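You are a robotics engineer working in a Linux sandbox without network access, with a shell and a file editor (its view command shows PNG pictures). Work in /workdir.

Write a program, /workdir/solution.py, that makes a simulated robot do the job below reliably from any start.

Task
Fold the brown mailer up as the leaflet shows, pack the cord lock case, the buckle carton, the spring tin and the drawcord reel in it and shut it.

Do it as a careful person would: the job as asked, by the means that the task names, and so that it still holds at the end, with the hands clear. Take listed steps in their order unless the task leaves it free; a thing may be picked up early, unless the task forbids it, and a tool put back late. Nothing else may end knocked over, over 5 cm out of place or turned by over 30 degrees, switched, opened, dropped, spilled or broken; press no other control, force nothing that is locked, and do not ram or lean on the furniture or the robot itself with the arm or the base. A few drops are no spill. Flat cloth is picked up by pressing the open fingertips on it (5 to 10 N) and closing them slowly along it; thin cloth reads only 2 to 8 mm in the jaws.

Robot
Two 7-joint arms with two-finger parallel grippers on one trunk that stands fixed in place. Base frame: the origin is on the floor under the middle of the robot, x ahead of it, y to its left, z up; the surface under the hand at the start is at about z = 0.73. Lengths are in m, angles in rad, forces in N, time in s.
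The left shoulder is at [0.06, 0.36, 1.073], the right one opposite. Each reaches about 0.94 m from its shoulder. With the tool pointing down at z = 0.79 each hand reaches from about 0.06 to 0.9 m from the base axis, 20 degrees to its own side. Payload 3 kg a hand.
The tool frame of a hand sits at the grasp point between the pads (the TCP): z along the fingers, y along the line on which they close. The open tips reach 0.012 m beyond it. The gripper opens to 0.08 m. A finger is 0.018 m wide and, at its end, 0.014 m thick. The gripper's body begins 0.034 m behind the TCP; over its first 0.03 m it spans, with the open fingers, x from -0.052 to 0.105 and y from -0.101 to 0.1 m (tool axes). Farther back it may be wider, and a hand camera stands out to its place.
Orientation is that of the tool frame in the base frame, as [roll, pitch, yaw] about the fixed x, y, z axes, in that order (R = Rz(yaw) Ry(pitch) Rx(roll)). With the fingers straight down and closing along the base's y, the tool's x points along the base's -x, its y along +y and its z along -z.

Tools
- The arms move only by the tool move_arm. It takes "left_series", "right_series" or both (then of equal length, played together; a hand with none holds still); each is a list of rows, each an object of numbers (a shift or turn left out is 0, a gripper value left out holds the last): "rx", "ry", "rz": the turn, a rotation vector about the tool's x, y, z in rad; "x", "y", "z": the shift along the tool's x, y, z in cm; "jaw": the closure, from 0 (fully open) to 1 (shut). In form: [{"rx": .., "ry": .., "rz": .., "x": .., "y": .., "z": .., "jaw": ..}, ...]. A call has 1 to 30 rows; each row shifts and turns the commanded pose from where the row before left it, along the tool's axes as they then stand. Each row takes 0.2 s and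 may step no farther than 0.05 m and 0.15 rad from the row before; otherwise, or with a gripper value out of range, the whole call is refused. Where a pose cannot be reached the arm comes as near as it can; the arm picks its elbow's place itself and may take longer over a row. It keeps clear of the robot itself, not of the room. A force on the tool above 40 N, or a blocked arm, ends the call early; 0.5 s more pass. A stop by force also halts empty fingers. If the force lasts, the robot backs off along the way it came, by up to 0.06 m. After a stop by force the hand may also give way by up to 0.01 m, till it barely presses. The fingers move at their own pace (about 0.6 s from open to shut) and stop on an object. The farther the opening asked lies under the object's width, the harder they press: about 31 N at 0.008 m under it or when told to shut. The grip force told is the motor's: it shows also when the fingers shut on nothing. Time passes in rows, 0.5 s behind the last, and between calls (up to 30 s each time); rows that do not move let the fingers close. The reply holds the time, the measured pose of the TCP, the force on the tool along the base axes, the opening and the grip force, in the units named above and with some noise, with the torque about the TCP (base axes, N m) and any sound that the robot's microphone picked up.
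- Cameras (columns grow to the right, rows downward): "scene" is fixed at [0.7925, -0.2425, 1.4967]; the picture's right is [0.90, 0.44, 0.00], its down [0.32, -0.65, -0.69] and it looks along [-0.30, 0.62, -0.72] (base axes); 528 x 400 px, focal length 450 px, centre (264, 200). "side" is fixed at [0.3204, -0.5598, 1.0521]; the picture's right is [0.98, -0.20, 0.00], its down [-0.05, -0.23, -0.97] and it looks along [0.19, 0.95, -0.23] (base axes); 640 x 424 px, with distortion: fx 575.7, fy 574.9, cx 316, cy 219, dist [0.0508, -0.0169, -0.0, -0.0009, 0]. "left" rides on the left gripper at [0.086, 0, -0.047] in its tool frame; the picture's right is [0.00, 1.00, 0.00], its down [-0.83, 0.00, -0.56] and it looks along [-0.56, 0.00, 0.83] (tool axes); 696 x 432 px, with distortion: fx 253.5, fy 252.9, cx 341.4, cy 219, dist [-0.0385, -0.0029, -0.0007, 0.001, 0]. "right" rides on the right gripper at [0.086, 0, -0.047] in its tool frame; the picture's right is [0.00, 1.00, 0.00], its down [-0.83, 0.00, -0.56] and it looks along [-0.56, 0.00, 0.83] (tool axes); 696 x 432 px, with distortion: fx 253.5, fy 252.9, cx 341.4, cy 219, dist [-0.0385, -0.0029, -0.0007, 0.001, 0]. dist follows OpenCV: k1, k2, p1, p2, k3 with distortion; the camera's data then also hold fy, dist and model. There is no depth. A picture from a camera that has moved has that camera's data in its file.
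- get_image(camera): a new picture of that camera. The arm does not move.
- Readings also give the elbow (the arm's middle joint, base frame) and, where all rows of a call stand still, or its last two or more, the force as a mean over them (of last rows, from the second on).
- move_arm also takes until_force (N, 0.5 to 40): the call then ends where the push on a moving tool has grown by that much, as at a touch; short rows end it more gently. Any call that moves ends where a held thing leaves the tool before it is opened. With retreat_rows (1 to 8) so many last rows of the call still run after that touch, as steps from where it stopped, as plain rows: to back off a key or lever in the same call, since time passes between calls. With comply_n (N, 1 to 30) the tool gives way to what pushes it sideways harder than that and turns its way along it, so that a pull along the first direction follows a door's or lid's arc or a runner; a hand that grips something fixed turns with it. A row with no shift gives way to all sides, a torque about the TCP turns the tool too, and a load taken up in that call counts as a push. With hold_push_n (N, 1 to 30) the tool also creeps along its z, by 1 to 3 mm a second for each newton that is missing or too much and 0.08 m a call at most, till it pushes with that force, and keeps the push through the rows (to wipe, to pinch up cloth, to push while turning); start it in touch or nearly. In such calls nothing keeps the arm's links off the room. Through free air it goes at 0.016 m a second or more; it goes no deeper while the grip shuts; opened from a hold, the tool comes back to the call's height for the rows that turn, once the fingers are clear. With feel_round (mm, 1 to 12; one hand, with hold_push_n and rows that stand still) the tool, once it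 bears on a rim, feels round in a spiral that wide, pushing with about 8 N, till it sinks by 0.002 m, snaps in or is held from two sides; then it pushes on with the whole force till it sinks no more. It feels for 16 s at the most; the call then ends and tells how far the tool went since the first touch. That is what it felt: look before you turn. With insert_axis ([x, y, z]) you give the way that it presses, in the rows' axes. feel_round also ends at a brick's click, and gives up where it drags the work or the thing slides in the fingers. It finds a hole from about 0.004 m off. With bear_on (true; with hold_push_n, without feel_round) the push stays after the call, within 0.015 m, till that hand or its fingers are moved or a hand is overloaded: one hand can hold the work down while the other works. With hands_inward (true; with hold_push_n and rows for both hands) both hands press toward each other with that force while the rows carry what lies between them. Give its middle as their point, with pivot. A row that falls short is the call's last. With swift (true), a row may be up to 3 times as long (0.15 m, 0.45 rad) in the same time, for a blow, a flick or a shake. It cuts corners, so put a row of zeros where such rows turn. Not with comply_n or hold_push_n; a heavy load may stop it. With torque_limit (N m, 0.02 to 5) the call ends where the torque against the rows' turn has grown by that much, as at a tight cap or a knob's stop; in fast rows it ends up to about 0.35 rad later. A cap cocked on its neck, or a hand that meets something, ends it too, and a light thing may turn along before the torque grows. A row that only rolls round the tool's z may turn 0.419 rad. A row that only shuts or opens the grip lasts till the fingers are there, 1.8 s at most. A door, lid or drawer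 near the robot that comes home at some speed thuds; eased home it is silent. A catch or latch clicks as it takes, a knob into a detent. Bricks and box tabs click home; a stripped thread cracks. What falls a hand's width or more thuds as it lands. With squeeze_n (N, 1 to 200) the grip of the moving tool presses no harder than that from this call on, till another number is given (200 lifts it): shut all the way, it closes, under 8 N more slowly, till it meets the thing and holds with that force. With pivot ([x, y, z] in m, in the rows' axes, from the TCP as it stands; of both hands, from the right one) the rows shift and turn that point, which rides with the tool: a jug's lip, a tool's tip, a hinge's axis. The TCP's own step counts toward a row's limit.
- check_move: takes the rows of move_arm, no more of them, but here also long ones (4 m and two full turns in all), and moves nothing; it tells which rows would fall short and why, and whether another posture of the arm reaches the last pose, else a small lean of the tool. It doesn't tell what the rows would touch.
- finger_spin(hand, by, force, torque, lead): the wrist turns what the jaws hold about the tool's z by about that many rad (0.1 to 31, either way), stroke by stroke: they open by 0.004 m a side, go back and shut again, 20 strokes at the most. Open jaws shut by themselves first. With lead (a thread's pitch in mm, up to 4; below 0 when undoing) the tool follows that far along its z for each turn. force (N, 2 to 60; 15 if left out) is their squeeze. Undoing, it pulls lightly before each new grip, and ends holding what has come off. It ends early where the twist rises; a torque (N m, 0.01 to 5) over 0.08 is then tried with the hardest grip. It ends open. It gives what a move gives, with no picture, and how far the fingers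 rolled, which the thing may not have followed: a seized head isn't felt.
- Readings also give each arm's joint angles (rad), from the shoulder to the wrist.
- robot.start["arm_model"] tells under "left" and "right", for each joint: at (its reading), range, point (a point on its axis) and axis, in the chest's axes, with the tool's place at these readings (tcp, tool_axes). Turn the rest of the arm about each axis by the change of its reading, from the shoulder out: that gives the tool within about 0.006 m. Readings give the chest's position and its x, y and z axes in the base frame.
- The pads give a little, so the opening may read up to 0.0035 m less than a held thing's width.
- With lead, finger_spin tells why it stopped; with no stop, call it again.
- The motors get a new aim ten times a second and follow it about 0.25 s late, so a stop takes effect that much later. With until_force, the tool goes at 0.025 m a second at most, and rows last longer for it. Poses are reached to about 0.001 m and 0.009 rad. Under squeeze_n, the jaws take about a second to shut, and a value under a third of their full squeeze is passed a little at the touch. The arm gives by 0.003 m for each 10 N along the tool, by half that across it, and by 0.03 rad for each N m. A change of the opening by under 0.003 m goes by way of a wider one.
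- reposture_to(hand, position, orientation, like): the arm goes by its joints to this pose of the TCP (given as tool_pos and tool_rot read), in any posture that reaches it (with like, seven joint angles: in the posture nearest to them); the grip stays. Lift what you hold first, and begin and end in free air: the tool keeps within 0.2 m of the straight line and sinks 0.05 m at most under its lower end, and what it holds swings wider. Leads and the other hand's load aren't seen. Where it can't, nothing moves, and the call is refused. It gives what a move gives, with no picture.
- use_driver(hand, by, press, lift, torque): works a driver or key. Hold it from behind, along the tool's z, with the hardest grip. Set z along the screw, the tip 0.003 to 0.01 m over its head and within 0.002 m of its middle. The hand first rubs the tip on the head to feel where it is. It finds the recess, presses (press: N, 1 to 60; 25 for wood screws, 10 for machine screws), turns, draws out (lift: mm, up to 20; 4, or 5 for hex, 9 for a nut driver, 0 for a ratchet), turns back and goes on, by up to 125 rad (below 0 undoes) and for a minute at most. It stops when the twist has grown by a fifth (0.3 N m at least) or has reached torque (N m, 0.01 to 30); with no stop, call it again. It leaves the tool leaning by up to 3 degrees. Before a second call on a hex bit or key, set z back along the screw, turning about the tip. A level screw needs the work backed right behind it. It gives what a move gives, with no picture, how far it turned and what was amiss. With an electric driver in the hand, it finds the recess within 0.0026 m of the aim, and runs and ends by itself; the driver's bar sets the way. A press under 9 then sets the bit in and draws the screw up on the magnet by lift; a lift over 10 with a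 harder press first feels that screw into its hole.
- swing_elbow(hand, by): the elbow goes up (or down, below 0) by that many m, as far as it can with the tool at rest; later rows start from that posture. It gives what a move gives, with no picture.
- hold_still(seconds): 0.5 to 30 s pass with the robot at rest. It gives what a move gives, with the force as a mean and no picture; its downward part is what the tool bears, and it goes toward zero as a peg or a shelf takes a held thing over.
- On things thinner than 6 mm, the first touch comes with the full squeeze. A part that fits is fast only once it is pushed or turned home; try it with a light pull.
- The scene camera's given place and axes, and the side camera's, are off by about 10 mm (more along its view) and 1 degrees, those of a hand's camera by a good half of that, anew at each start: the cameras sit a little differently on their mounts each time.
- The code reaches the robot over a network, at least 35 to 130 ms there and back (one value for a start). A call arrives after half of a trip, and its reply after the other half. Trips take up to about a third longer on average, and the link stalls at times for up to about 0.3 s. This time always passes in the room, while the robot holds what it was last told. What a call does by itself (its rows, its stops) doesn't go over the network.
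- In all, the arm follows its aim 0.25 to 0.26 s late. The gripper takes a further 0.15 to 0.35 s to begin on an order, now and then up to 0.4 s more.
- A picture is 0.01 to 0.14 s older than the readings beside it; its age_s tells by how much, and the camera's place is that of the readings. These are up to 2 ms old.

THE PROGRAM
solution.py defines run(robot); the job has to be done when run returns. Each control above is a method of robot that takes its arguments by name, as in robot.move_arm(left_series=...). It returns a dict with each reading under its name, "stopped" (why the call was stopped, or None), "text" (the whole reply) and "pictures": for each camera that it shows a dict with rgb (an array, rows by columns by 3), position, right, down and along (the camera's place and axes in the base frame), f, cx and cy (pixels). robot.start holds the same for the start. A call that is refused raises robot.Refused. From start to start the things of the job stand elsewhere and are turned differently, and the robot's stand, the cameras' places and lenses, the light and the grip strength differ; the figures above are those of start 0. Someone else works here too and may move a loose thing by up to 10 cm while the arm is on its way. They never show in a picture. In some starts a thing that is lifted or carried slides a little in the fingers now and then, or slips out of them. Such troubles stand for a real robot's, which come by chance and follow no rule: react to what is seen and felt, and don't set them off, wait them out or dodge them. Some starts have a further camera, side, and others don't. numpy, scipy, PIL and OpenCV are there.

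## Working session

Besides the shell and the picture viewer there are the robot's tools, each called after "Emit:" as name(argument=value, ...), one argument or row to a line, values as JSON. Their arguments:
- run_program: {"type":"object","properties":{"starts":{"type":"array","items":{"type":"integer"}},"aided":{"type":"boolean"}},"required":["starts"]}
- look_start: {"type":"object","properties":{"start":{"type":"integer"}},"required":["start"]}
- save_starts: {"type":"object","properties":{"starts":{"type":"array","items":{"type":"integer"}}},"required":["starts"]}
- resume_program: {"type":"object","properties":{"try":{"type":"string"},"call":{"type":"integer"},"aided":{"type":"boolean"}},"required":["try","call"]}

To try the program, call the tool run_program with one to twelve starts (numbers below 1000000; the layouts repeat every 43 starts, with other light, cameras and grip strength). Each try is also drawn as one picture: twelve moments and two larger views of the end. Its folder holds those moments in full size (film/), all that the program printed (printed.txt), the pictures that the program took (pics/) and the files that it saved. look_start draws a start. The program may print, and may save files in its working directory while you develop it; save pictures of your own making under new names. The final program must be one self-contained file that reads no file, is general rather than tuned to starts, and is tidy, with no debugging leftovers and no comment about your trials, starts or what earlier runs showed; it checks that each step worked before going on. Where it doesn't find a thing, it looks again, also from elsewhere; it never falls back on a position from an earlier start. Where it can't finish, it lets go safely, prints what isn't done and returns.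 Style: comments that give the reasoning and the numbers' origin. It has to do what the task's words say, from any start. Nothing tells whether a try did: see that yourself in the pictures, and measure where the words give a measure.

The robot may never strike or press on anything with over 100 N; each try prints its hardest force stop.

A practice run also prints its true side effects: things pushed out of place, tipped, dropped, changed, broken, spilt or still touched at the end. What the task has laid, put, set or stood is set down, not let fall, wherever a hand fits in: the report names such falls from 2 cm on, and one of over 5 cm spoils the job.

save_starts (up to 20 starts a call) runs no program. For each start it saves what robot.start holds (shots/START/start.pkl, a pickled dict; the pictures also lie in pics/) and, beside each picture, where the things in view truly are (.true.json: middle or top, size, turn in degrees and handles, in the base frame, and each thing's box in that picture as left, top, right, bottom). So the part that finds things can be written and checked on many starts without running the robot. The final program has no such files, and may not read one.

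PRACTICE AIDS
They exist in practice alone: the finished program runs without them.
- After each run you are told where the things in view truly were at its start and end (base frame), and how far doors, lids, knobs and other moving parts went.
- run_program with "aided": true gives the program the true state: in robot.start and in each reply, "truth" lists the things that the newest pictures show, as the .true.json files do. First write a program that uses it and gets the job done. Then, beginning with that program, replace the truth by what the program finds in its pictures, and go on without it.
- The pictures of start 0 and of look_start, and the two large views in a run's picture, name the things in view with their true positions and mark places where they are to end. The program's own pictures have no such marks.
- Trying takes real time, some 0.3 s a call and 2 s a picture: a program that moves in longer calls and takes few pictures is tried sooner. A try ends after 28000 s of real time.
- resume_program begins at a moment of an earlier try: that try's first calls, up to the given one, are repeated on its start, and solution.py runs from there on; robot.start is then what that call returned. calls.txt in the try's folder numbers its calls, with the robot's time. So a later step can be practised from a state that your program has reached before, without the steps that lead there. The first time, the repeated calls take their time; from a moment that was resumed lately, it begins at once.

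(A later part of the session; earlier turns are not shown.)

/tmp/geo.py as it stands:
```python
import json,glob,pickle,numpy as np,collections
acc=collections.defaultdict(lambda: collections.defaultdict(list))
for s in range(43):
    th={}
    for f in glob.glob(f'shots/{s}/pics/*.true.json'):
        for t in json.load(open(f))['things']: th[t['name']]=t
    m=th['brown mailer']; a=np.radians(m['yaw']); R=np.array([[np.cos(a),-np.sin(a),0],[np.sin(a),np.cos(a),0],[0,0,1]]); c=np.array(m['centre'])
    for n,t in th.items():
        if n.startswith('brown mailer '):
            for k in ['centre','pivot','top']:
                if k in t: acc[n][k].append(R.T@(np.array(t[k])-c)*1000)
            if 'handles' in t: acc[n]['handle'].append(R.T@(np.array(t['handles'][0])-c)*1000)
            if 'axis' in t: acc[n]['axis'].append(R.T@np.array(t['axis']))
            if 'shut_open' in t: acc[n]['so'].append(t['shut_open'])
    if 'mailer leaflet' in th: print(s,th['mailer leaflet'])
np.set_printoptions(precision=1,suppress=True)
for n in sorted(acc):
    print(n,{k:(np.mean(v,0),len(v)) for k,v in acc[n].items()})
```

```bash
cd /workdir/dev; cat paths.py p1.py p2.py; cat mk4.sh
```

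```text
def mirror(s,w):
    """the pose for the left side (s=-1) from that for the right side"""
    S=np.diag([s,1.,1.]); return (S@w[0],S@w[1]@np.diag([1.,s,1.]),*w[2:])
def at_tip(point,R,local,w=None):
    """pose that brings the tool point `local` to `point`"""
    return (np.asarray(point,float)-R@np.asarray(local,float),R,w)
def lean(toward,deg): return rot(np.cross(Z,toward),deg)
def holder(t=90,lift=0,w=None,r=50,x=-63):
    """left hand on the front wall while the right one works"""
    Q=rot(X,90-t); return V(x,-55.5,1.5+lift)+Q@Z*r,Q@lean(-X,25)@down(-X),w
def back_ear1(e):
    """pad of the rear finger behind the right back ear"""
    a=0.6*max(e,0); out=V(cos(a),-sin(a),0); R=lean(out,22)@down(out)
    c=V(90,59,32)+V(cos(e),-sin(e),0)*35+V(sin(e),cos(e),0)*1.5
    w=np.interp(e,[10,50],[44,26]); return at_tip(c,R,(-9,-w/2,12.2),w)
def back_ear2(e,r=38):
    """back of the inner finger on the right back ear"""
    R=lean(-Y,15)@down(-Y); n=V(sin(e),cos(e),0)
    tip=np.array([(x,y,0) for x in(-7.5,7.5) for y in(-9,9)])
    c=V(90,59,30)+V(cos(e),-sin(e),0)*r+n*(1.5-(tip@n).min())
    return at_tip(c,R,(0,47.5,12.2),80)
def front_ear(e,y0=-55.5,r=36):
    """inner finger of the open hand before the right front ear"""
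    R=down(-Y); n=V(sin(e),-cos(e),0)
    tip=np.array([(x,y,0) for x in(-7.5,7.5) for y in(-9,9)])
    c=V(90,y0,30)+V(cos(e),sin(e),0)*r+n*(1.5-(tip@n).min())
    return at_tip(c,R,(0,47.5,12.2),80)
def flap_ramp(a,h,lam,y=-28):
    """side face of the shut fingers under the flap's tip, h up from their end; flap raised by a"""
    R=lean(X,lam)@down(X); e=V(93.4+122*cos(a)+1.5*sin(a),y,1.5+122*sin(a)-1.5*cos(a))
    return at_tip(e,R,(-9,0,12.2-h),0)
def flap_peg(x,z,lam,yaw,y,w=0):
    """innermost corner of the fingertips at x, z"""
    R=lean(X,lam)@down(V(cos(yaw),-sin(yaw),0))
    tip=np.array([(a,b*(13.5+w/2),12.2) for a in(-9,9) for b in(-1,1)])@R.T; k=tip[np.argmin(tip[:,0])]
    return V(x-k[0],y,z-k[2]),R,w
def roll_pose(pad,z,w,y=-12):
    """pad of the inner finger at x=pad, tips at z"""
    return V(pad+w/2,y,z+12.2),down(-Y),w
def lid_grip(t,out=0,dz=0,dy=0,w=None):
    """left hand on the lid's upper left corner, the lid standing at t"""
    Q=rot(X,t); d=unit([1,-1,0])
    return V(0,55.5+dy,1.5+dz)+Q@(V(-74,157.5,0)-out*d),Q@frame(d,Z),w
def corner_pose(n,t,zi,w,lam=0,phi=35):
    """outer pad's lower edge at n, t (out from, and along, the front right corner's diagonal); inner fingertip at height zi"""
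    N=V(cos(phi),-sin(phi),0); T=V(sin(phi),cos(phi),0); R=lean(N,lam)@down(-T)
    return at_tip(V(94.9,-55.5,zi-w*sin(lam))+n*N+t*T,R,(0,-w/2,12.2),w)
TIP=np.array([[sx*13.5,sy*9,0] for sx in(-1,1) for sy in(-1,1)])
@stage
def front(b):
    RL=rot(Y,-35)@frame(-Z,Y)
    R0=frame(-Z,-X); x0=35
    def wr(psi,rho,lam,e,z0):
        Q=rot(X,lam)@rot(Y,rho)@rot(Z,psi)
        c=TIP@Q.T; lift=z0-c[:,2].min()
        return V(x0,e-c[:,1].max(),lift)+Q@Z*12.2,Q@R0
    ps=-8
    def tip(t,r=48): return wr(0,0,25,-55.5-r*cos(t)-1.5*sin(t),r*sin(t)-7.6)
    wig=[wr(*a) for a in ((ps,5,3,-109.5,0),(ps,11,5,-109,0),(0,11,6,-109,0),(8,11,7,-108.5,0),(8,8,15,-107.5,0),(8,4,24,-105,0),(4,0,25,-102,3))]
    b.approach('right',[wr(ps,0,2,-122,20)]+wig+[tip(60),tip(105)],0)
    b.approach('left',[(V(-25,66,50),RL),(V(-25,66,10),RL)],58,b.swept('right',[wr(ps,0,2,-122,20),tip(30),tip(105)]))
    for k in range(4):
        try:
            b.trueframe()
            b.go('left',[([-25,66,23],RL)],step=15)
            b.go('left',[([-25,66,11],RL)]*2,step=4,tag='hold')
            b.go('right',[wr(ps,0,2,-122,20),wr(ps,0,2,-121,10),wr(ps,0,2,-120,4)])
            b.go('right',[wr(ps,0,2,-120,0)]*2+[wr(ps,0,2,-109.5,0)],step=2,tag='in',again=0)
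            b.go('right',wig,step=1.5,turn=0.035,tag='wriggle',again=0)
            b.go('right',[tip(t) for t in range(20,106,5)]+[tip(105)]*2,step=6,tag='105')
            if b.ang('F')>80: break
        except Trouble: pass
        b.shift('right',V(0,-5,5)); b.go('right',[wr(ps,0,2,-125,20)],step=15); b.go('left',[([-25,66,25],RL)])
    b.wait(3)
    b.go('right',[tip(t) for t in range(105,25,-15)],step=15,tag='free')
    b.shift('right',V(0,-30,0)); b.park('right'); b.rise('left')
def pin(t,r=48,x=55):
    Q=rot(X,90-t); return V(x,-55.5,1.5)+Q@Z*r,Q@down(X)
def raised(w,dz): return (w[0]+dz*Z,*w[1:])
def up(a):
    p,R=pin(a+np.interp(a,[0,25,65],[72,50,30]))
    return p+V(0,111*(1-cos(a))+0.6*min(1,a/10),111*sin(a)),R
EDGE=305; YC=130
@stage
def carry(b):
    b.trueframe(); lo=min(70,max(64,int(b.ang('F')))); h='right'
    O,Q=b.O,b.Q; b.setframe((EDGE+135,YC),-90); goal=[b.W(*w) for w in [raised(pin(72),90),pin(72),up(25),up(50),up(65)]]; b.O,b.Q=O,Q
    b.park('left')
    b.approach(h,[pin(lo,90),pin(lo),pin(125),pin(72),raised(pin(72),90)]+[b.M(*w) for w in goal],40)
    b.go(h,[pin(lo)],step=10)
    b.jaw(h,0,tag='pinch')
    b.go(h,[pin(t) for t in range(lo,73,4)])
    b.shift(h,V(0,0,90),step=15,tag='up')
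    p,R=b.cpose(h); b.setframe((EDGE+135,YC),-90)
    b.go(h,[(p,R)],step=20,turn=0.1,tag='over')
    b.go(h,[pin(72)],step=12,tag='down')
@stage
def tilt(b):
    """the lid is held on the table and the base swung up about the back crease"""
    R=lean(-X,25)@down(-X); h,g='right','left'
    b.approach(g,[(V(-64,165,40),R),(V(-64,165,10),R)],70,b.swept(h,[up(25),up(50),up(65)]))
    b.go(g,[(V(-64,165,22),R)]); b.go(g,[(V(-64,165,12),R)]*2,step=4,tag='press')
    b.go(h,[up(a) for a in range(5,66,5)],step=12,tag='tilt')
    b.show(g); b.pic('side')
    b.go(h,[up(a) for a in range(60,29,-5)],step=12,tag='30')
    b.shift(g,V(0,0,20),V(-130,0,50),V(0,-40,100))
    b.go(h,[up(a) for a in range(25,-1,-5)],step=12,tag='flat')
    b.go(h,[pin(t) for t in range(79,126,7)]+[pin(125)]*2,tag='125')
    b.wait(4)
    b.go(h,[pin(t) for t in range(121,71,-7)])
    b.jaw(h,30,tag='open'); b.go(h,[pin(72,100)]); b.pic('side'); b.show(h)
@stage
def back(b):
    b.trueframe(); RH=lean(X,18)@down(X); b.high=260
    def push(t,d,lam):
        return at_tip(V(np.interp(t,[50,110],[50,0]),55.5+d*cos(t),d*sin(t)),lean(Y,lam)@down(-Y),(9,0,12.2),0)
    b.rise('left')
    b.approach('right',[(V(180,0,30),RH),(V(180,0,8),RH)],80)
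    way=[push(*a) for a in((18,225,20),(22,205,20),(30,200,20),(40,192,20),(50,185,25),(60,180,30),(70,178,35),(80,175,35),(90,175,35),(100,172,35),(110,160,35),(118,120,35),(124,90,35),(130,80,35))]
    b.approach('left',[raised(way[0],60)]+way,0)
    b.go('right',[(V(180,0,10.5),RH)]*2,step=5,tag='hold')
    b.go('left',way[:9],step=20,tag='90')
    b.go('left',way[9:],step=15,tag='130')
    b.go('left',[push(t,80,35) for t in (133,136)],step=6,tag='136')
    b.pic('side')
    b.wait(12)
    b.go('left',way[:5:-1],step=25,tag='free')
    b.high=300
    b.shift('left',V(0,40,30)); b.park('left'); b.rise('right')
    b.pic('side')
def moved(w,*d): return (w[0]+V(*d),*w[1:])
def left(way): return [mirror(-1,w) for w in way]
def hold_front(b,to=None,lo=80):
    h='right'; m=lambda *a,**k:mirror(-1,holder(*a,**k))
    b.approach(h,[m(lo,r=100),m(lo),m(90),m(70,85)],50)
    b.go(h,[m(lo),m(90)],step=15,turn=0.06); b.jaw(h,0,tag='pinch')
    if to: b.setframe(to,-90); b.go(h,[m(90,1)],step=15,tag='slid')
    b.go(h,[m(90,-3.5)]*2,step=2,tag='press')
def ears(b,s,y0):
    h='right' if s>0 else 'left'; m=lambda way:[mirror(s,w) for w in way]
    one=m([moved(back_ear1(-12),45,0,30),moved(back_ear1(-12),30,0,0),back_ear1(-12)]+[back_ear1(e) for e in range(0,81,10)])
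    back=m([back_ear1(e) for e in range(60,19,-20)]+[moved(back_ear1(20),40,-10,10),moved(back_ear1(20),60,-20,60)])
    two=m([moved(back_ear2(28),35,-10,50),moved(back_ear2(28),30,0,0)]+[back_ear2(e) for e in range(28,149,10)])
    ret=m([back_ear2(e) for e in range(138,57,-20)]+[moved(back_ear2(58),20,0,0),moved(back_ear2(58),20,-10,48)])
    fr=m([moved(front_ear(-15,y0-6),0,0,48),front_ear(-15,y0-6)]+[front_ear(e,y0) for e in range(0,146,12)])
    out=m([front_ear(e,y0) for e in range(120,59,-20)]+[moved(front_ear(60,y0),30,0,60)])
    b.approach(h,one+back+two+ret+fr+out,44)
    b.go(h,one[:3]); b.go(h,one[3:],step=10,tag='be1'); b.go(h,back+two[:2])
    b.go(h,two[2:],step=10,tag='be2'); b.go(h,ret+fr[:2])
    b.go(h,fr[2:],step=10,tag='fe'); b.go(h,out,tag='fe free')
LIFTS=np.array([85,80,73,65,55,45,35,25,15,7,0,-3.5])
def ramp(hz,y):
    return [moved(flap_ramp(a,22,np.interp(a,[0,25],[30,35]),y),3,0,z) for a,z in zip(np.degrees(np.arcsin((hz[0]-hz)/122)),hz)]
@stage
def left_side(b):
    b.high=300; b.trueframe(); hold_front(b,(490,YC)); b.trueframe(); ears(b,-1,-55.5)
    rp=left(ramp(np.maximum(0,LIFTS-27.5*np.minimum(.36,LIFTS/111)),-28)); ins=[moved(rp[0],-28,0,40),moved(rp[0],-28,0,0),rp[0]]
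    up=left([flap_ramp(a,22,35) for a in range(44,57,6)]+[flap_peg(95+98*cos(a),1.5+98*sin(a),35,0,-28) for a in range(64,95,6)])
    b.go('right',left([holder(90,3),holder(76,20),holder(68,85)]),step=20,turn=0.1,tag='lift')
    b.approach('left',ins+rp+up,0); b.go('left',ins[1:],step=15,tag='under')
    b.both({'right':left([holder(np.interp(l,[0,40],[78,68]),l) for l in LIFTS]),'left':rp},step=12,tag='lower')
    b.go('left',up,step=12,tag='up'); b.wait(2); b.go('left',up[::-2]+[moved(up[0],-30,0,0)],step=30,tag='free')
@stage
def take_lid(b):
    b.high=300; b.trueframe()
    b.approach('left',[lid_grip(73,70),lid_grip(73),lid_grip(92),lid_grip(70,dz=85)],60)
    b.go('right',left([holder(90,-3.5)]),turn=0.07)
    b.go('left',[lid_grip(73),lid_grip(82)],step=15); b.jaw('left',0,tag='lid'); b.go('left',[lid_grip(82,dz=-4)]*2,step=2,tag='press')
    b.go('right',left([holder(90),holder(76)]),turn=0.07); b.jaw('right',50); b.go('right',left([holder(76,r=110)]),tag='let go'); b.show('left')
@stage
def right_ears(b):
    b.high=300; ears(b,1,-63); b.show('left')
@stage
def right_flap(b):
    b.high=300; h,g='right','left'
    rp=ramp(np.maximum(0,LIFTS-70*np.minimum(.1,LIFTS/111)),-15); ins=[moved(rp[0],28,0,40),moved(rp[0],28,0,0),rp[0]]
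    up=[flap_ramp(a,22,35) for a in range(44,61,8)]
    turn=[flap_peg(*a) for a in((135,91,35,30,-25),(128,93,35,60,-25),(120,94,32,90,-28),(107,95,26,110,-30),(95,96,18,125,-34))]
    b.go(g,[lid_grip(82,dz=2),lid_grip(75,dz=25),lid_grip(70,dz=85)],step=20,turn=0.1,tag='lift')
    b.approach(h,ins+rp+up+turn+OVER+ENGAGE+CLOSE,0); b.go(h,ins[1:],step=15,tag='under')
    b.both({g:[lid_grip(np.interp(l,[0,40],[78,70]),dz=l) for l in LIFTS],h:rp},step=12,tag='lower')
    b.go(h,up+turn,step=10,tag='turn')
    b.go(g,[lid_grip(91,dz=-4)],step=8,tag='lid up')
OVER=[corner_pose(*a) for a in((48,11,98,68,12),(33,1,88,68,12),(24,-6,76,68,12),(16,-12,66,68,12))]
ENGAGE=[corner_pose(*a) for a in((16,-12,61,68,12),(0,-2,60,60,12))]
CLOSE=[corner_pose(*a) for a in((0,-2,46,58,6),(0,-2,35,56,0),(0,-2,28,40,0),(0,-2,24,26,0))]
def straight(phi,y,w,z=24):
    return at_tip(V(94.9+9*sin(phi)*(y>-50),y,z),down(-V(sin(phi),cos(phi),0)),(0,-w/2,12.2),w)
@stage
def right_roll(b):
    h,g='right','left'
    b.go(h,OVER,step=8,tag='over')
    b.go(h,ENGAGE,step=5,tag='engage'); b.pic(h)
    b.go(h,CLOSE[:2],step=4,tag='in'); b.pic(h)
    b.go(h,CLOSE[2:],step=4,tag='close'); b.pic(h); b.show(g)
    b.go(h,[straight(18,-52,24),straight(0,-40,20),straight(0,-25,20)],step=4,turn=0.06,tag='straight'); b.pic(h)
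    b.go(h,[roll_pose(90,22,0,-25)]*2,step=3,tag='squeeze')
    b.go(h,[roll_pose(90,17,0,-25)]*2,step=3,tag='down'); b.show(g)
    b.jaw(h,40,tag='open'); b.shift(h,V(0,0,60),tag='off'); b.pic(h)
@stage
def left_roll(b):
    b.high=300; h='left'
    hold_front(b,lo=88); b.go(h,[lid_grip(90)]); b.jaw(h,60); b.go(h,[lid_grip(90,70)],tag='let go'); b.trueframe()
    up=left([flap_ramp(a,22,np.interp(a,[25,45],[25,35])) for a in range(25,61,7)]); ins=[moved(up[0],-25,0,40),moved(up[0],-25,0,0)]
    turn=left([flap_peg(*a) for a in((135,91,35,30,-25),(128,93,35,60,-20),(120,94,32,90,-12),(107,95,26,90,-12),(95,96,18,90,-12))])
    over=left([roll_pose(*a) for a in((90,98,50),(72,88,50),(60,76,50),(50,63,55))])
    inn=left([roll_pose(*a) for a in((48,50,55),(47,44,50),(47,35,50))])
    shut=left([roll_pose(*a) for a in((52,33,45),(57,28,40),(62,24,35),(67,22,30),(72,22,24),(78,22,18))])
    b.approach(h,ins+up+turn+over+inn+shut,0)
    b.go(h,ins[1:]+up+turn,step=10,tag='turn'); b.go(h,over,step=8,tag='over'); b.go(h,inn,step=5,tag='in'); b.go(h,shut,step=4,tag='shut')
    b.go(h,left([roll_pose(90,22,0)])*2,step=3,tag='squeeze'); b.go(h,left([roll_pose(90,17,0)])*2,step=3,tag='down')
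    b.jaw(h,40,tag='open'); b.shift(h,V(0,0,60),tag='off'); b.pic(h)
#!/bin/bash
# mk4.sh FROM TO files...
cd /workdir/dev; F=$1; T=$2; shift; shift; cat lib4.py "$@" | sed "s/^FROM=0/FROM=$F/; s/^TO=99/TO=$T/" > ../solution.py
python3 -m py_compile ../solution.py
```

Emit:
resume_program(
  try="runs/032_start0",
  call=59,
  aided=true,
)

```text
start 0: the program ran to its end; ended at 263 s after 59 calls; force stops 0; side effects: sample box right front ear is still touched; sample box lid is still touched; sample box flap is still touched; sample box left dust is still touched; sample box right side is still touched; sample box right inner is still touched; picture: runs/036_start0/film.png
truly, at the start (base frame, m): brown mailer middle [0.448, 0.131, 0.731], turned -64.0 degrees; cord lock case middle [0.448, 0.426, 0.741], turned 75.0 degrees; brown mailer inside top [0.451, 0.133, 0.733], turned -64.0 degrees; buckle carton middle [0.6, 0.409, 0.74], turned -19.0 degrees; spring tin middle [0.742, 0.546, 0.74], turned 11.0 degrees; drawcord reel middle [0.36, 0.527, 0.74], turned 147.0 degrees; brown mailer right outer wall middle [0.501, 0.021, 0.731], turned to -0.0 degrees (shut 90.0, open 0.0); brown mailer right wall top middle [0.515, -0.008, 0.731], turned to 0.0 degrees (shut 90.0, open 0.0); brown mailer right front ear middle [0.422, -0.008, 0.731], turned to -0.0 degrees (shut 90.0, open 0.0); brown mailer right back ear middle [0.572, 0.065, 0.731], turned to 0.0 degrees (shut 90.0, open 0.0); brown mailer right inner wall middle [0.529, -0.037, 0.731], turned to 0.0 degrees (shut 90.0, open 0.0); brown mailer front wall middle [0.372, 0.095, 0.731], turned to 0.0 degrees (shut 90.0, open 0.0); brown mailer back wall middle [0.524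, 0.168, 0.731], turned to -0.0 degrees (shut 90.0, open 0.0); brown mailer right lid wing middle [0.644, 0.112, 0.731], turned to 0.0 degrees (shut 90.0, open 0.0); brown mailer lid middle [0.598, 0.204, 0.731], turned to -0.0 degrees (shut 90.0, open 0.0); liner ring middle [0.475, -0.165, 0.75], turned -90.0 degrees
truly, at the end (base frame, m): brown mailer middle [0.488, 0.127, 0.731], turned -90.0 degrees; cord lock case middle [0.448, 0.426, 0.741], turned 75.0 degrees; brown mailer inside top [0.492, 0.127, 0.733], turned -90.0 degrees; buckle carton middle [0.6, 0.409, 0.74], turned -19.0 degrees; spring tin middle [0.742, 0.546, 0.74], turned 11.0 degrees; drawcord reel middle [0.36, 0.527, 0.74], turned 147.0 degrees; brown mailer right front ear middle [0.442, 0.037, 0.767], turned to 89.0 degrees (shut 90.0, open 0.0); brown mailer right inner wall middle [0.488, 0.056, 0.776], turned to 107.2 degrees (shut 90.0, open 0.0); brown mailer right wall top middle [0.487, 0.034, 0.793], turned to 27.4 degrees (shut 90.0, open 0.0); brown mailer right outer wall middle [0.487, 0.033, 0.761], turned to 89.0 degrees (shut 90.0, open 0.0); brown mailer left lid wing middle [0.546, 0.23, 0.844], turned to 0.3 degrees (shut 90.0, open 0.0); brown mailer right back ear middle [0.52, 0.037, 0.76], turned to 89.4 degrees (shut 90.0, open 0.0); brown mailer tuck flap middle [0.543, 0.127, 0.923], turned to 0.9 degrees (shut 90.0, open 0.0); brown mailer front wall middle [0.421, 0.128, 0.758], turned to 65.2 degrees (shut 90.0, open 0.0); brown mailer lid middle [0.545, 0.127, 0.843], turned to 3.5 degrees (shut 90.0, open 0.0); brown mailer right lid wing middle [0.547, 0.024, 0.844], turned to -7.4 degrees (shut 90.0, open 0.0)
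truly, parts that move: brown mailer right outer wall turns from 90 (shut) to 0 (open) degrees: -0 at the start, -0 to 90.4 on the way, 89 at the end; brown mailer right wall top turns from 90 (shut) to 0 (open) degrees: 0 at the start, 0 to 60.7 on the way, 27.4 at the end; brown mailer right front ear turns from 90 (shut) to 0 (open) degrees: -0 at the start, -0 to 137.8 on the way, 89 at the end; brown mailer right back ear turns from 90 (shut) to 0 (open) degrees: 0 at the start, -0.9 to 146.1 on the way, 89.4 at the end; brown mailer right inner wall turns from 90 (shut) to 0 (open) degrees: 0 at the start, 0 to 107.2 on the way, 107.2 at the end; brown mailer front wall turns from 90 (shut) to 0 (open) degrees: 0 at the start, 0 to 90.5 on the way, 65.2 at the end; brown mailer back wall turns from 90 (shut) to 0 (open) degrees: -0 at the start, -0 to 85.8 on the way, 66.2 at the end; brown mailer right lid wing turns from 90 (shut) to 0 (open) degrees: 0 at the start, -7.5 to 0 on the way, -7.4 at the end
98  7 40] e [ 1.2  0.3 -0.2] F [0.1 0.9 0.3] T [-1  3 -5] w 26.5 | B=80 L=1 rbe=75 rI=1 rW=-7 T=1 M(-1,-3,2) y-91 t0
[41] be2 r [112  24  41] e [-0.  -0.6 -0.5] F [-0.2 -1.3 -0.9] T [ 2 -1  2] w 79.3 | B=80 L=2 rbe=146 rI=1 rW=-7 T=1 M(-0,-2,2) y-90 t0
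[43] fe r [118 -30  42] e [ 1.4  1.4 -0.1] F [0.5 0.5 0.2] T [0 3 2] w 79.2 | F=72 L=2 rbe=74 rfe=138 rI=1 rW=-7 T=1 M(-1,0,1) y-90 t0
[44] fe free r [198 -41 101] e [ 1.7 -2.6 -1.5] F [ 0.7  0.6 -0.8] T [0 1 2] w 79.5 | lbe=74 L=2 rbe=74 rfe=69 rI=1 T=1 M(-1,0,1) y-90 t0
[44]  l [-75  78 157] e [-1.1  1.   3.2] F [-1.7  1.   5.5] T [-1 11 -3] w 2.7 | lbe=74 L=2 rbe=74 rfe=69 rI=1 T=1 M(-1,0,1) y-90 t0
[44] === stage 7 right_flap t=235 real 252
[45] lift l [-73 109 235] e [ 0.7 -0.3  0.4] F [0.2 0.9 0.1] T [ 4 11  6] w 2.7 | lbe=73 L=-1 rbe=74 rfe=69 rI=1 T=1 M(1,2,82) y-90 t5
[45] plan right cost 0.6 gap 102 [ 0.6 -0.2 -0.1  2.4 -0.   0.9 -1. ]
[49] under r [221 -15  66] e [-0.1  0.4  0.7] F [-0.4  0.9  0.7] T [3 2 3] w 0.0 | lbe=73 L=-1 rbe=74 rfe=69 rI=1 T=1 M(1,2,81) y-90 t5
[50] lower l [-74  89 155] e [-0.3  0.9  2.6] F [0.2 1.2 6.8] T [-7 -2 -8] w 2.7 | lbe=73 L=1 rbe=74 rfe=69 rI=9 rO=28 rP=10 T=1 M(-0,-2,2) y-90 t0
[50] lower r [194 -16  65] e [ 0.9 -0.8 -0.6] F [ 0.7 -0.2 -0.2] T [-2  0  1] w 0.0 | lbe=73 L=1 rbe=74 rfe=69 rI=9 rO=28 rP=10 T=1 M(-0,-2,2) y-90 t0
[51] turn r [115 -34 102] e [ 0.9  0.  -0.1] F [ 0.9  0.1 -0.5] T [2 1 0] w 0.0 | lbe=73 lW=1 L=2 rbe=88 rfe=87 rI=4 rW=-7 rO=85 rP=5 T=1 M(-1,-3,3) y-91 t2
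[52] lid up l [-75  54 159] e [-0.7  1.3  3.6] F [-1.1  1.   7.1] T [  7 -23 -15] w 2.7 | lbe=81 lW=1 L=4 rbe=89 rfe=88 rI=4 rW=-7 rO=86 rP=4 T=1 M(-0,-3,1) y-90 t0
[52] === stage 8 right_roll t=255 real 292
[53] over r [ 76 -57  72] e [-0.1  0.2  0.6] F [ 0.7 -0.4  3. ] T [2 8 1] w 67.8 | F=65 lW=1 L=3 rbe=90 rfe=101 rI=25 rW=-7 rO=90 rP=61 T=1 M(-1,-4,1) y-91 t0
[54] engage r [ 73 -43  66] e [ 1.1 -0.8  0.6] F [ 2.2 -4.5  3.9] T [-5 -3 -2] w 60.5 | F=66 L=4 rbe=90 rfe=99 rI=39 rW=-7 rO=90 rP=57 T=1 M(-0,-3,1) y-90 t0
[56] in r [ 72 -40  52] e [1.7 0.8 4.4] F [ 3.6 -2.  12.8] T [5 4 8] w 56.8 | F=65 L=4 rbe=90 rfe=94 rI=90 rW=-7 rO=90 rP=37 T=1 M(-0,-2,1) y-90 t0
[58] close r [ 78 -45  50] e [-5.3  4.5 13.8] F [-7.7  5.8 21.8] T [48 44 46] w 46.7 | F=65 L=4 rbe=89 rfe=89 rI=107 rW=-7 rO=89 rP=28 T=1 M(1,-3,1) y-90 t0
[58] TROUBLE right is off, q=[[1.26, 0.6, -0.4, 2.15, 0.53, 0.45, 1.04]]
[59] === end t=263 real 311 F=65 L=4 rbe=89 rfe=89 rI=107 rW=-7 rO=89 rP=28 T=1 M(1,-3,1) y-90 t0
```

```bash
cd /workdir; cat runs/036_start0/printed.txt | cut -c1-220 | head -50; ls runs/036_start0/pics | tail; tail -30 runs/036_start0/calls.txt | cut -c1-100
```

```text
[0] === stage 4 left_side t=131 real 0
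[0] plan right cost 1.0 gap 163 [ 0.6 -0.   0.4  2.2  0.   1.  -0.7]
[1] posture differs [ 0.7 -0.   0.2  2.2  0.   1.  -0.7] [ 0.6 -0.   0.4  2.2  0.   1.  -0.7]
[4] pinch r [ 63 -55  53] e [0.2 0.6 1.4] F [-0.1  0.1  3.2] T [ 11 -15   1] w 2.7 | B=75 F=90 L=1 rbe=-1 rI=1 rW=-8 M(1,1,2) y-89 t0
[5] slid r [ 63 -56  53] e [0.5 0.  0.4] F [ 0.7 -1.   3.8] T [-3 28  5] w 2.7 | B=74 F=90 L=1 rbe=-1 rI=1 rW=-8 M(1,-0,1) y-90 t0
[6] press r [ 63 -55  53] e [0.2 0.3 4.8] F [ 1.2 -2.7 13. ] T [-11 -14  -8] w 2.7 | B=74 F=90 L=1 rbe=-1 rI=1 rW=-8 M(1,-0,1) y-90 t0
[6] plan left cost 3.7 gap 42 [ 1.  -0.2 -0.9  2.4 -0.2  1.  -1.3]
[10] be1 l [-96   6  40] e [ 0.1 -1.   0.4] F [-0.5  0.7  0.1] T [3 0 3] w 25.8 | B=86 F=90 lbe=80 M(-0,-1,1) y-90 t0
[12] be2 l [-112   24   41] e [-0.2 -1.  -0.9] F [-0.5 -0.4  0. ] T [5 1 1] w 79.6 | B=79 F=90 lbe=144 M(0,0,1) y-90 t0
[14] fe l [-116  -23   42] e [ 0.4  0.6 -0.4] F [-0.3  1.1  0. ] T [-3 -2  4] w 79.9 | F=90 lbe=73 lfe=145 M(0,1,1) y-90 t0
[15] fe free l [-196  -31  102] e [ 0.5 -0.4 -0.7] F [ 0.9  0.7 -0.6] T [-2  6  2] w 79.8 | B=73 F=90 lfe=73 rbe=-1 M(0,0,1) y-90 t0
[16] lift r [ 64 -74 132] e [ 0.6  0.  -0.8] F [-0.3 -0.1 -0.9] T [ -9 -10   3] w 2.7 | F=47 lbe=73 lfe=75 rI=1 M(3,-4,63) y-90 t22
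[16] plan left cost 8.7 gap 131 [ 0.  -0.4 -0.   2.6 -0.   0.9 -1.6]
[20] under l [-222  -29   62] e [-0.3 -0.8 -0.2] F [ 1.  -0.1 -0.6] T [ 3 -1 -2] w 0.3 | F=47 lbe=73 lfe=73 rI=1 M(3,-4,64) y-90 t21
[21] lower r [ 62 -66  52] e [-0.7 -0.   4.6] F [ 1.2 -0.4  7.3] T [ 9 36  6] w 2.7 | F=77 lbe=73 lfe=73 lI=12 lO=24 lP=13 rbe=-1 M(1,1,1) y-90 t0
[21] lower l [-196  -28   62] e [-0.6 -0.2 -0. ] F [-2.2 -0.4  0.5] T [-1 -3  1] w 0.3 | F=77 lbe=73 lfe=73 lI=12 lO=24 lP=13 rbe=-1 M(1,1,1) y-90 t0
[22] up l [-102  -28  104] e [ 0.3 -0.2  0.1] F [-1.8  0.3 -0.1] T [-2  2  0] w 0.3 | F=78 lbe=89 lfe=89 lI=6 lO=88 lP=7 M(1,1,1) y-90 t0
[24] free l [-214  -28   72] e [ 0.2  0.4 -0.1] F [0.  0.3 0.2] T [ 1 -1  2] w 0.3 | F=78 lbe=73 lfe=74 lI=1 lO=46 lP=2 rbe=-1 M(1,1,1) y-90 t0
[24] === stage 5 take_lid t=189 real 140
[24] plan left cost 1.7 gap 122 [ 0.3  0.1 -0.1  2.1  0.   1.   1.9]
[30] lid l [-75  76 158] e [-1.3 -1.8  0. ] F [-0.6  0.4  0.4] T [ 15 -19  -2] w 2.7 | B=83 F=90 lbe=77 rbe=-1 T=1 M(0,0,2) y-90 t0
[31] press l [-75  78 157] e [-1.1  0.7  3.4] F [-1.2  1.9  7.8] T [ -1 -26   6] w 2.7 | B=81 F=90 lbe=76 L=1 rbe=-1 T=1 M(0,0,1) y-90 t0
[34] let go r [ 64 -84 107] e [ 0.8 -1.6 -1. ] F [ 0.3  0.3 -0.7] T [ 0 -1  2] w 49.7 | B=81 F=71 lbe=75 lI=1 lP=2 L=1 T=1 M(0,0,1) y-90 t0
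[34]  l [-75  78 157] e [-0.8  0.7  3.3] F [0.9 1.6 8.4] T [0 6 0] w 2.7 | B=81 F=71 lbe=75 lI=1 lP=2 L=1 T=1 M(0,0,1) y-90 t0
[34] === stage 6 right_ears t=209 real 191
[34] plan right cost 0.8 gap 74 [-0.6  0.3  1.3  2.  -0.3  1.  -0.8]
[39] be1 r [98  7 40] e [ 1.2  0.3 -0.2] F [0.1 0.9 0.3] T [-1  3 -5] w 26.5 | B=80 L=1 rbe=75 rI=1 rW=-7 T=1 M(-1,-3,2) y-91 t0
[41] be2 r [112  24  41] e [-0.  -0.6 -0.5] F [-0.2 -1.3 -0.9] T [ 2 -1  2] w 79.3 | B=80 L=2 rbe=146 rI=1 rW=-7 T=1 M(-0,-2,2) y-90 t0
[43] fe r [118 -30  42] e [ 1.4  1.4 -0.1] F [0.5 0.5 0.2] T [0 3 2] w 79.2 | F=72 L=2 rbe=74 rfe=138 rI=1 rW=-7 T=1 M(-1,0,1) y-90 t0
[44] fe free r [198 -41 101] e [ 1.7 -2.6 -1.5] F [ 0.7  0.6 -0.8] T [0 1 2] w 79.5 | lbe=74 L=2 rbe=74 rfe=69 rI=1 T=1 M(-1,0,1) y-90 t0
[44]  l [-75  78 157] e [-1.1  1.   3.2] F [-1.7  1.   5.5] T [-1 11 -3] w 2.7 | lbe=74 L=2 rbe=74 rfe=69 rI=1 T=1 M(-1,0,1) y-90 t0
[44] === stage 7 right_flap t=235 real 252
[45] lift l [-73 109 235] e [ 0.7 -0.3  0.4] F [0.2 0.9 0.1] T [ 4 11  6] w 2.7 | lbe=73 L=-1 rbe=74 rfe=69 rI=1 T=1 M(1,2,82) y-90 t5
[45] plan right cost 0.6 gap 102 [ 0.6 -0.2 -0.1  2.4 -0.   0.9 -1. ]
[49] under r [221 -15  66] e [-0.1  0.4  0.7] F [-0.4  0.9  0.7] T [3 2 3] w 0.0 | lbe=73 L=-1 rbe=74 rfe=69 rI=1 T=1 M(1,2,81) y-90 t5
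[50] lower l [-74  89 155] e [-0.3  0.9  2.6] F [0.2 1.2 6.8] T [-7 -2 -8] w 2.7 | lbe=73 L=1 rbe=74 rfe=69 rI=9 rO=28 rP=10 T=1 M(-0,-2,2) y-90 t0
[50] lower r [194 -16  65] e [ 0.9 -0.8 -0.6] F [ 0.7 -0.2 -0.2] T [-2  0  1] w 0.0 | lbe=73 L=1 rbe=74 rfe=69 rI=9 rO=28 rP=10 T=1 M(-0,-2,2) y-90 t0
[51] turn r [115 -34 102] e [ 0.9  0.  -0.1] F [ 0.9  0.1 -0.5] T [2 1 0] w 0.0 | lbe=73 lW=1 L=2 rbe=88 rfe=87 rI=4 rW=-7 rO=85 rP=5 T=1 M(-1,-3,3) y-91 t2
[52] lid up l [-75  54 159] e [-0.7  1.3  3.6] F [-1.1  1.   7.1] T [  7 -23 -15] w 2.7 | lbe=81 lW=1 L=4 rbe=89 rfe=88 rI=4 rW=-7 rO=86 rP=4 T=1 M(-0,-3,1) y-90 t0
[52] === stage 8 right_roll t=255 real 292
[53] over r [ 76 -57  72] e [-0.1  0.2  0.6] F [ 0.7 -0.4  3. ] T [2 8 1] w 67.8 | F=65 lW=1 L=3 rbe=90 rfe=101 rI=25 rW=-7 rO=90 rP=61 T=1 M(-1,-4,1) y-91 t0
[54] engage r [ 73 -43  66] e [ 1.1 -0.8  0.6] F [ 2.2 -4.5  3.9] T [-5 -3 -2] w 60.5 | F=66 L=4 rbe=90 rfe=99 rI=39 rW=-7 rO=90 rP=57 T=1 M(-0,-3,1) y-90 t0
[56] in r [ 72 -40  52] e [1.7 0.8 4.4] F [ 3.6 -2.  12.8] T [5 4 8] w 56.8 | F=65 L=4 rbe=90 rfe=94 rI=90 rW=-7 rO=90 rP=37 T=1 M(-0,-2,1) y-90 t0
[58] close r [ 78 -45  50] e [-5.3  4.5 13.8] F [-7.7  5.8 21.8] T [48 44 46] w 46.7 | F=65 L=4 rbe=89 rfe=89 rI=107 rW=-7 rO=89 rP=28 T=1 M(1,-3,1) y-90 t0
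[58] TROUBLE right is off, q=[[1.26, 0.6, -0.4, 2.15, 0.53, 0.45, 1.04]]
[59] === end t=263 real 311 F=65 L=4 rbe=89 rfe=89 rI=107 rW=-7 rO=89 rP=28 T=1 M(1,-3,1) y-90 t0
079_side.json
079_side.png
145_right.json
145_right.png
148_right.json
148_right.png
150_side.json
150_side.png
89 203.9 s move_arm
90 205.1 s move_arm
91 206.7 s move_arm
92 207.9 s move_arm
93 209.0 s move_arm
94 210.8 s move_arm
95 213.0 s reposture_to
96 214.9 s move_arm
97 216.1 s move_arm
98 218.5 s move_arm
99 223.3 s move_arm
100 227.0 s move_arm
101 230.2 s move_arm
102 233.6 s move_arm
103 235.4 s move_arm
104 237.3 s move_arm
105 239.2 s move_arm
106 242.2 s reposture_to
107 243.7 s move_arm
108 245.3 s move_arm
109 248.3 s move_arm
110 253.9 s move_arm
111 255.4 s move_arm
112 258.2 s move_arm
113 259.8 s move_arm
114 259.9 s get_image
115 261.5 s move_arm
116 261.5 s get_image
117 263.4 s move_arm
118 263.4 s get_image
```

View /workdir/runs/036_start0/film.png

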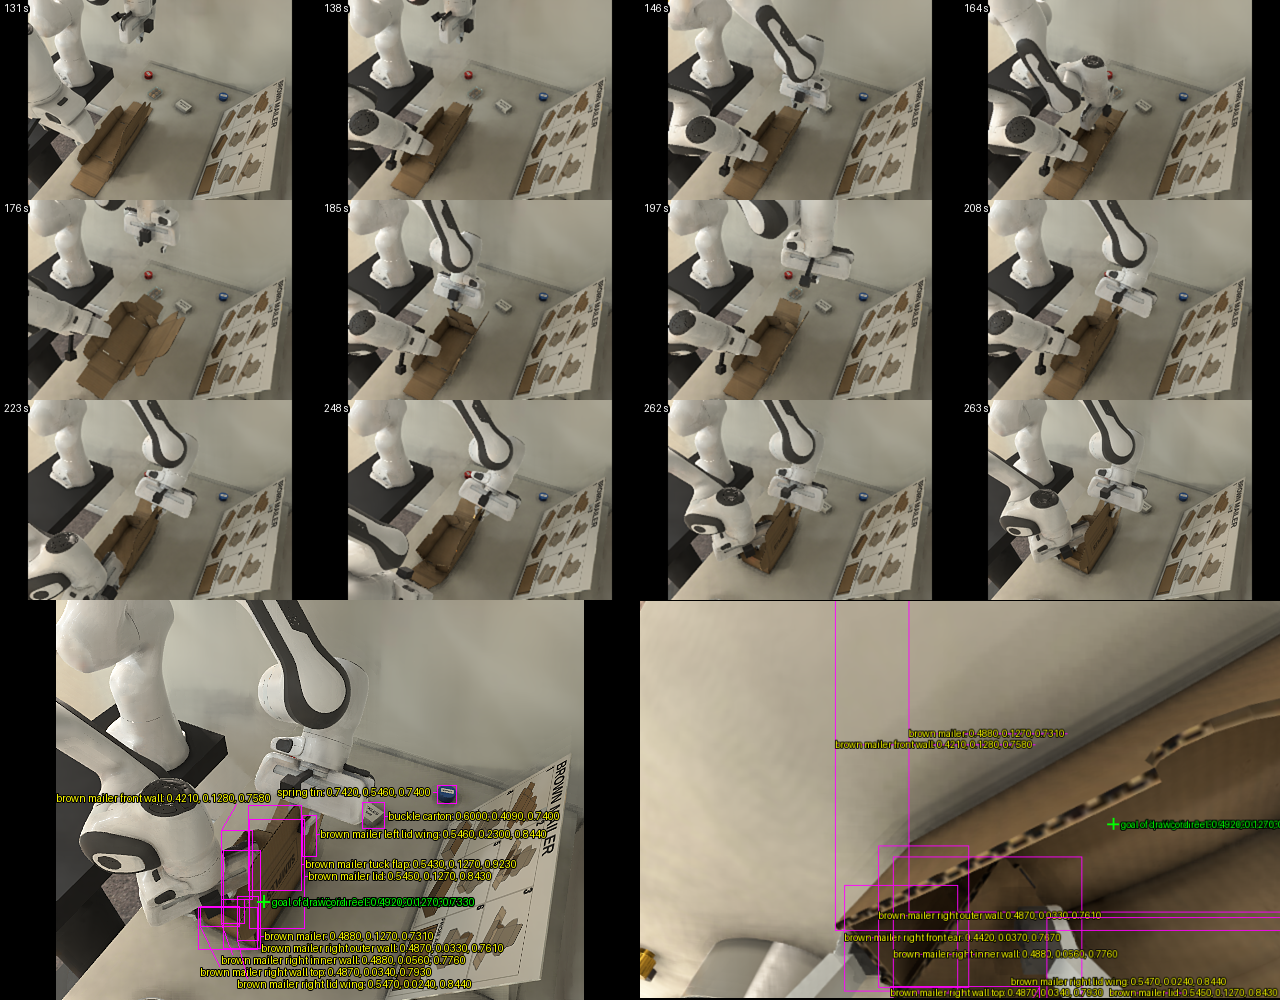

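```bash
cd /workdir; python3 dev/mont.py /tmp/m.png 2 1.0 0 runs/036_start0/pics/145_right.png runs/036_start0/pics/148_right.png runs/036_start0/pics/150_side.png; cat dev/mont.py; cat dev/geo.py
```

```text
import sys,cv2,numpy as np
# usage: mont.py out cols scale rot files...
out,cols,scale,rt=sys.argv[1],int(sys.argv[2]),float(sys.argv[3]),int(sys.argv[4]); fs=sys.argv[5:]
ims=[]
for f in fs:
    i=cv2.imread(f)
    if rt and ('left' in f or 'right' in f): i=i[::-1,::-1].copy()
    i=cv2.resize(i,None,fx=scale,fy=scale,interpolation=cv2.INTER_CUBIC if scale>1 else cv2.INTER_AREA)
    cv2.putText(i,f.split('/')[-1][:-4],(3,14),0,0.5,(0,255,255),1)
    ims.append(i)
H=max(i.shape[0] for i in ims);W=max(i.shape[1] for i in ims)
rows=(len(ims)+cols-1)//cols
M=np.zeros((rows*H,cols*W,3),np.uint8)
for k,i in enumerate(ims): M[k//cols*H:k//cols*H+i.shape[0],k%cols*W:k%cols*W+i.shape[1]]=i
cv2.imwrite(out,M)
"""offline: hand surface points, card panels, clearances, pictures"""
import numpy as np,cv2
from scipy.spatial.transform import Rotation as Rot
def rot(a,d): return Rot.from_rotvec(np.array(a,float)*np.radians(d)).as_matrix()
def prism(secs,n=3.0):
    """secs: (z, x0,x1,y0,y1)"""
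    P=[]; S=np.array(secs,float); zs=np.linspace(S[0,0],S[-1,0],int(abs(S[0,0]-S[-1,0])/n)+2)
    for k,z in enumerate(zs):
        x0,x1,y0,y1=[np.interp(-z,-S[:,0],S[:,i]) for i in(1,2,3,4)]
        xs=np.linspace(x0,x1,int(abs(x1-x0)/n)+2); ys=np.linspace(y0,y1,int(abs(y1-y0)/n)+2)
        if k in(0,len(zs)-1): P+=[(x,y,z) for x in xs for y in ys]
        else: P+=[(x,y,z) for x in xs for y in(y0,y1)]+[(x,y,z) for y in ys for x in(x0,x1)]
    return np.array(P)
FING=prism([(12.2,-9,9,0,13.5),(-6,-9.5,9.5,0,15),(-21,-10.5,10.5,8,26),(-34,-10.5,10.5,14,26)],1.5)
BODY=prism([(-34,-18,18,-96,96),(-44,-21,21,-102,102),(-63,-25,25,-102,102),(-90,-31,31,-100,100),(-110,-31,31,-98,98)])
BOX=prism([(-41,-52,-28,-17,17),(-80,-52,-28,-17,17)])
CAM=prism([(13,-13,13,-13,13),(-13,-13,13,-13,13)])@rot([0,1,0],-34).T+[93.3,0,-57.8]
CAM=np.vstack([CAM,np.linspace([30,0,-90],[85,0,-66],15)])
WR=np.array([(48*np.cos(a),48*np.sin(a),z) for a in np.linspace(0,6.28,50) for z in np.arange(-260,-110,5)])
WR=np.vstack([WR,prism([(-112,-30,30,-92,-40),(-150,-30,30,-70,-40)])])
def hand(p,R,w):
    parts=dict(fp=FING+[0,w/2,0],fm=(FING+[0,w/2,0])*[1,-1,1],body=BODY,box=BOX,cam=CAM,wrist=WR)
    return {k:v@R.T+p for k,v in parts.items()}
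def panels(A):
    """A: dict of hinge angles -> name: (polygon in the flat frame, R, t)"""
    out={}; I=(np.eye(3),np.zeros(3))
    def add(n,poly,parent,pt,ax):
        R0,t0=out[parent][1:] if parent else I; r=rot(ax,A.get(n,0)); c=np.array([*pt,1.5])
        out[n]=(np.array(poly,float),R0@r,t0+R0@(c-r@c))
    rect=lambda a,b,c,d:[(a,c),(b,c),(b,d),(a,d)]
    out['base']=(np.array(rect(-93.4,93.4,-55.5,55.5)),*I)
    add('F',rect(-90,90,-113,-55.5),'base',(0,-55.5),(-1,0,0)); add('B',rect(-90,90,55.5,113.5),'base',(0,55.5),(1,0,0))
    add('L',rect(-82,82,113.5,221.1),'B',(0,113.5),(1,0,0)); add('T',[(-78,221.1),(78,221.1),(78,255),(72,267),(60,272),(-60,272),(-72,267),(-78,255)],'L',(0,221.1),(1,0,0))
    for s,k in((1,'r'),(-1,'l')):
        m=lambda P:[(s*x,y) for x,y in P]; ax=(0,-s,0)
        add(k+'O',m(rect(93.4,151.3,-55.5,55.5)),'base',(s*93.4,0),ax); add(k+'P',m(rect(151.3,158.1,-53,53)),k+'O',(s*151.3,0),ax)
        add(k+'I',m([(158.1,-52),(213,-49),(215.5,-38),(215.5,38),(213,49),(158.1,52)]),k+'P',(s*158.1,0),ax)
        for e,par,u in(('fe','F',-1),('be','B',1)): add(k+e,m([(90,u*57.5),(140,u*57.5),(140,u*95),(117,u*111),(90,u*111)]),par,(s*90,0),ax)
        add(k+'W',m([(82,116),(105,128),(120,146),(131,165),(131,196),(110,209),(82,215)]),'L',(s*82,0),ax)
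    return out
def pdist(P,panel):
    poly,R,t=panel; L=(P-t)@R; q=L[:,:2]; a=poly; b=np.roll(poly,-1,0); d=b-a
    u=np.clip(((q[:,None]-a)*d).sum(2)/(d*d).sum(1),0,1); e=np.linalg.norm(q[:,None]-a-u[...,None]*d,axis=2).min(1)
    cr=d[:,0]*(q[:,None,1]-a[:,1])-d[:,1]*(q[:,None,0]-a[:,0]); ins=(cr>=0).all(1)|(cr<=0).all(1)
    h=np.abs(L[:,2]-1.5)-1.5
    return np.where(ins,np.where(h<0,-e,h),np.hypot(e,np.maximum(h,0)))
def near(H,A,lim=8,skip=()):
    o=[]
    for n,pl in panels(A).items():
        c=np.c_[pl[0],np.full(len(pl[0]),1.5)]@pl[1].T+pl[2]; lo,hi=c.min(0)-lim-2,c.max(0)+lim+2
        for k,P in H.items():
            P=P[((P>lo)&(P<hi)).all(1)]
            if len(P):
                d=pdist(P,pl).min()
                if d<lim and (k,n) not in skip: o.append(f'{k}-{n}:{d:.0f}')
    for k,P in H.items():
        if P[:,2].min()<lim: o.append(f'{k}-table:{P[:,2].min():.0f}')
    return ' '.join(o)
def hh(H,G):
    from scipy.spatial import cKDTree
    best=(1e9,)
    for k,P in H.items():
        T=cKDTree(P[::2])
        for j,Q in G.items(): best=min(best,(T.query(Q[::3])[0].min(),k,j))
    return f'hands {best[0]:.0f} {best[1]}/{best[2]}'
def draw(Hs,A,views=((0,-1,0),(1,0,0),(0,0,1)),sc=0.9,size=(420,330)):
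    ims=[]
    for v in views:
        v=np.array(v,float); v/=np.linalg.norm(v); up=np.array([0,0,1.]) if abs(v[2])<.9 else np.array([0,1.,0])
        r=np.cross(up,v); r/=np.linalg.norm(r); u=np.cross(v,r); im=np.full((size[1],size[0],3),255,np.uint8)
        pr=lambda P:np.c_[size[0]/2+(P-[30,30,130])@r*sc,size[1]/2-(P-[30,30,130])@u*sc].astype(int)
        for H,col in zip(Hs,((200,120,60),(60,160,60))):
            for P in H.values():
                q=pr(P); q=q[(q>=0).all(1)&(q[:,0]<size[0])&(q[:,1]<size[1])]; im[q[:,1],q[:,0]]=col
        for poly,R,t in panels(A).values(): cv2.polylines(im,[pr(np.c_[poly,np.full(len(poly),1.5)]@R.T+t)],True,(0,40,200),1,cv2.LINE_AA)
        ims.append(im)
    return np.hstack(ims)
```

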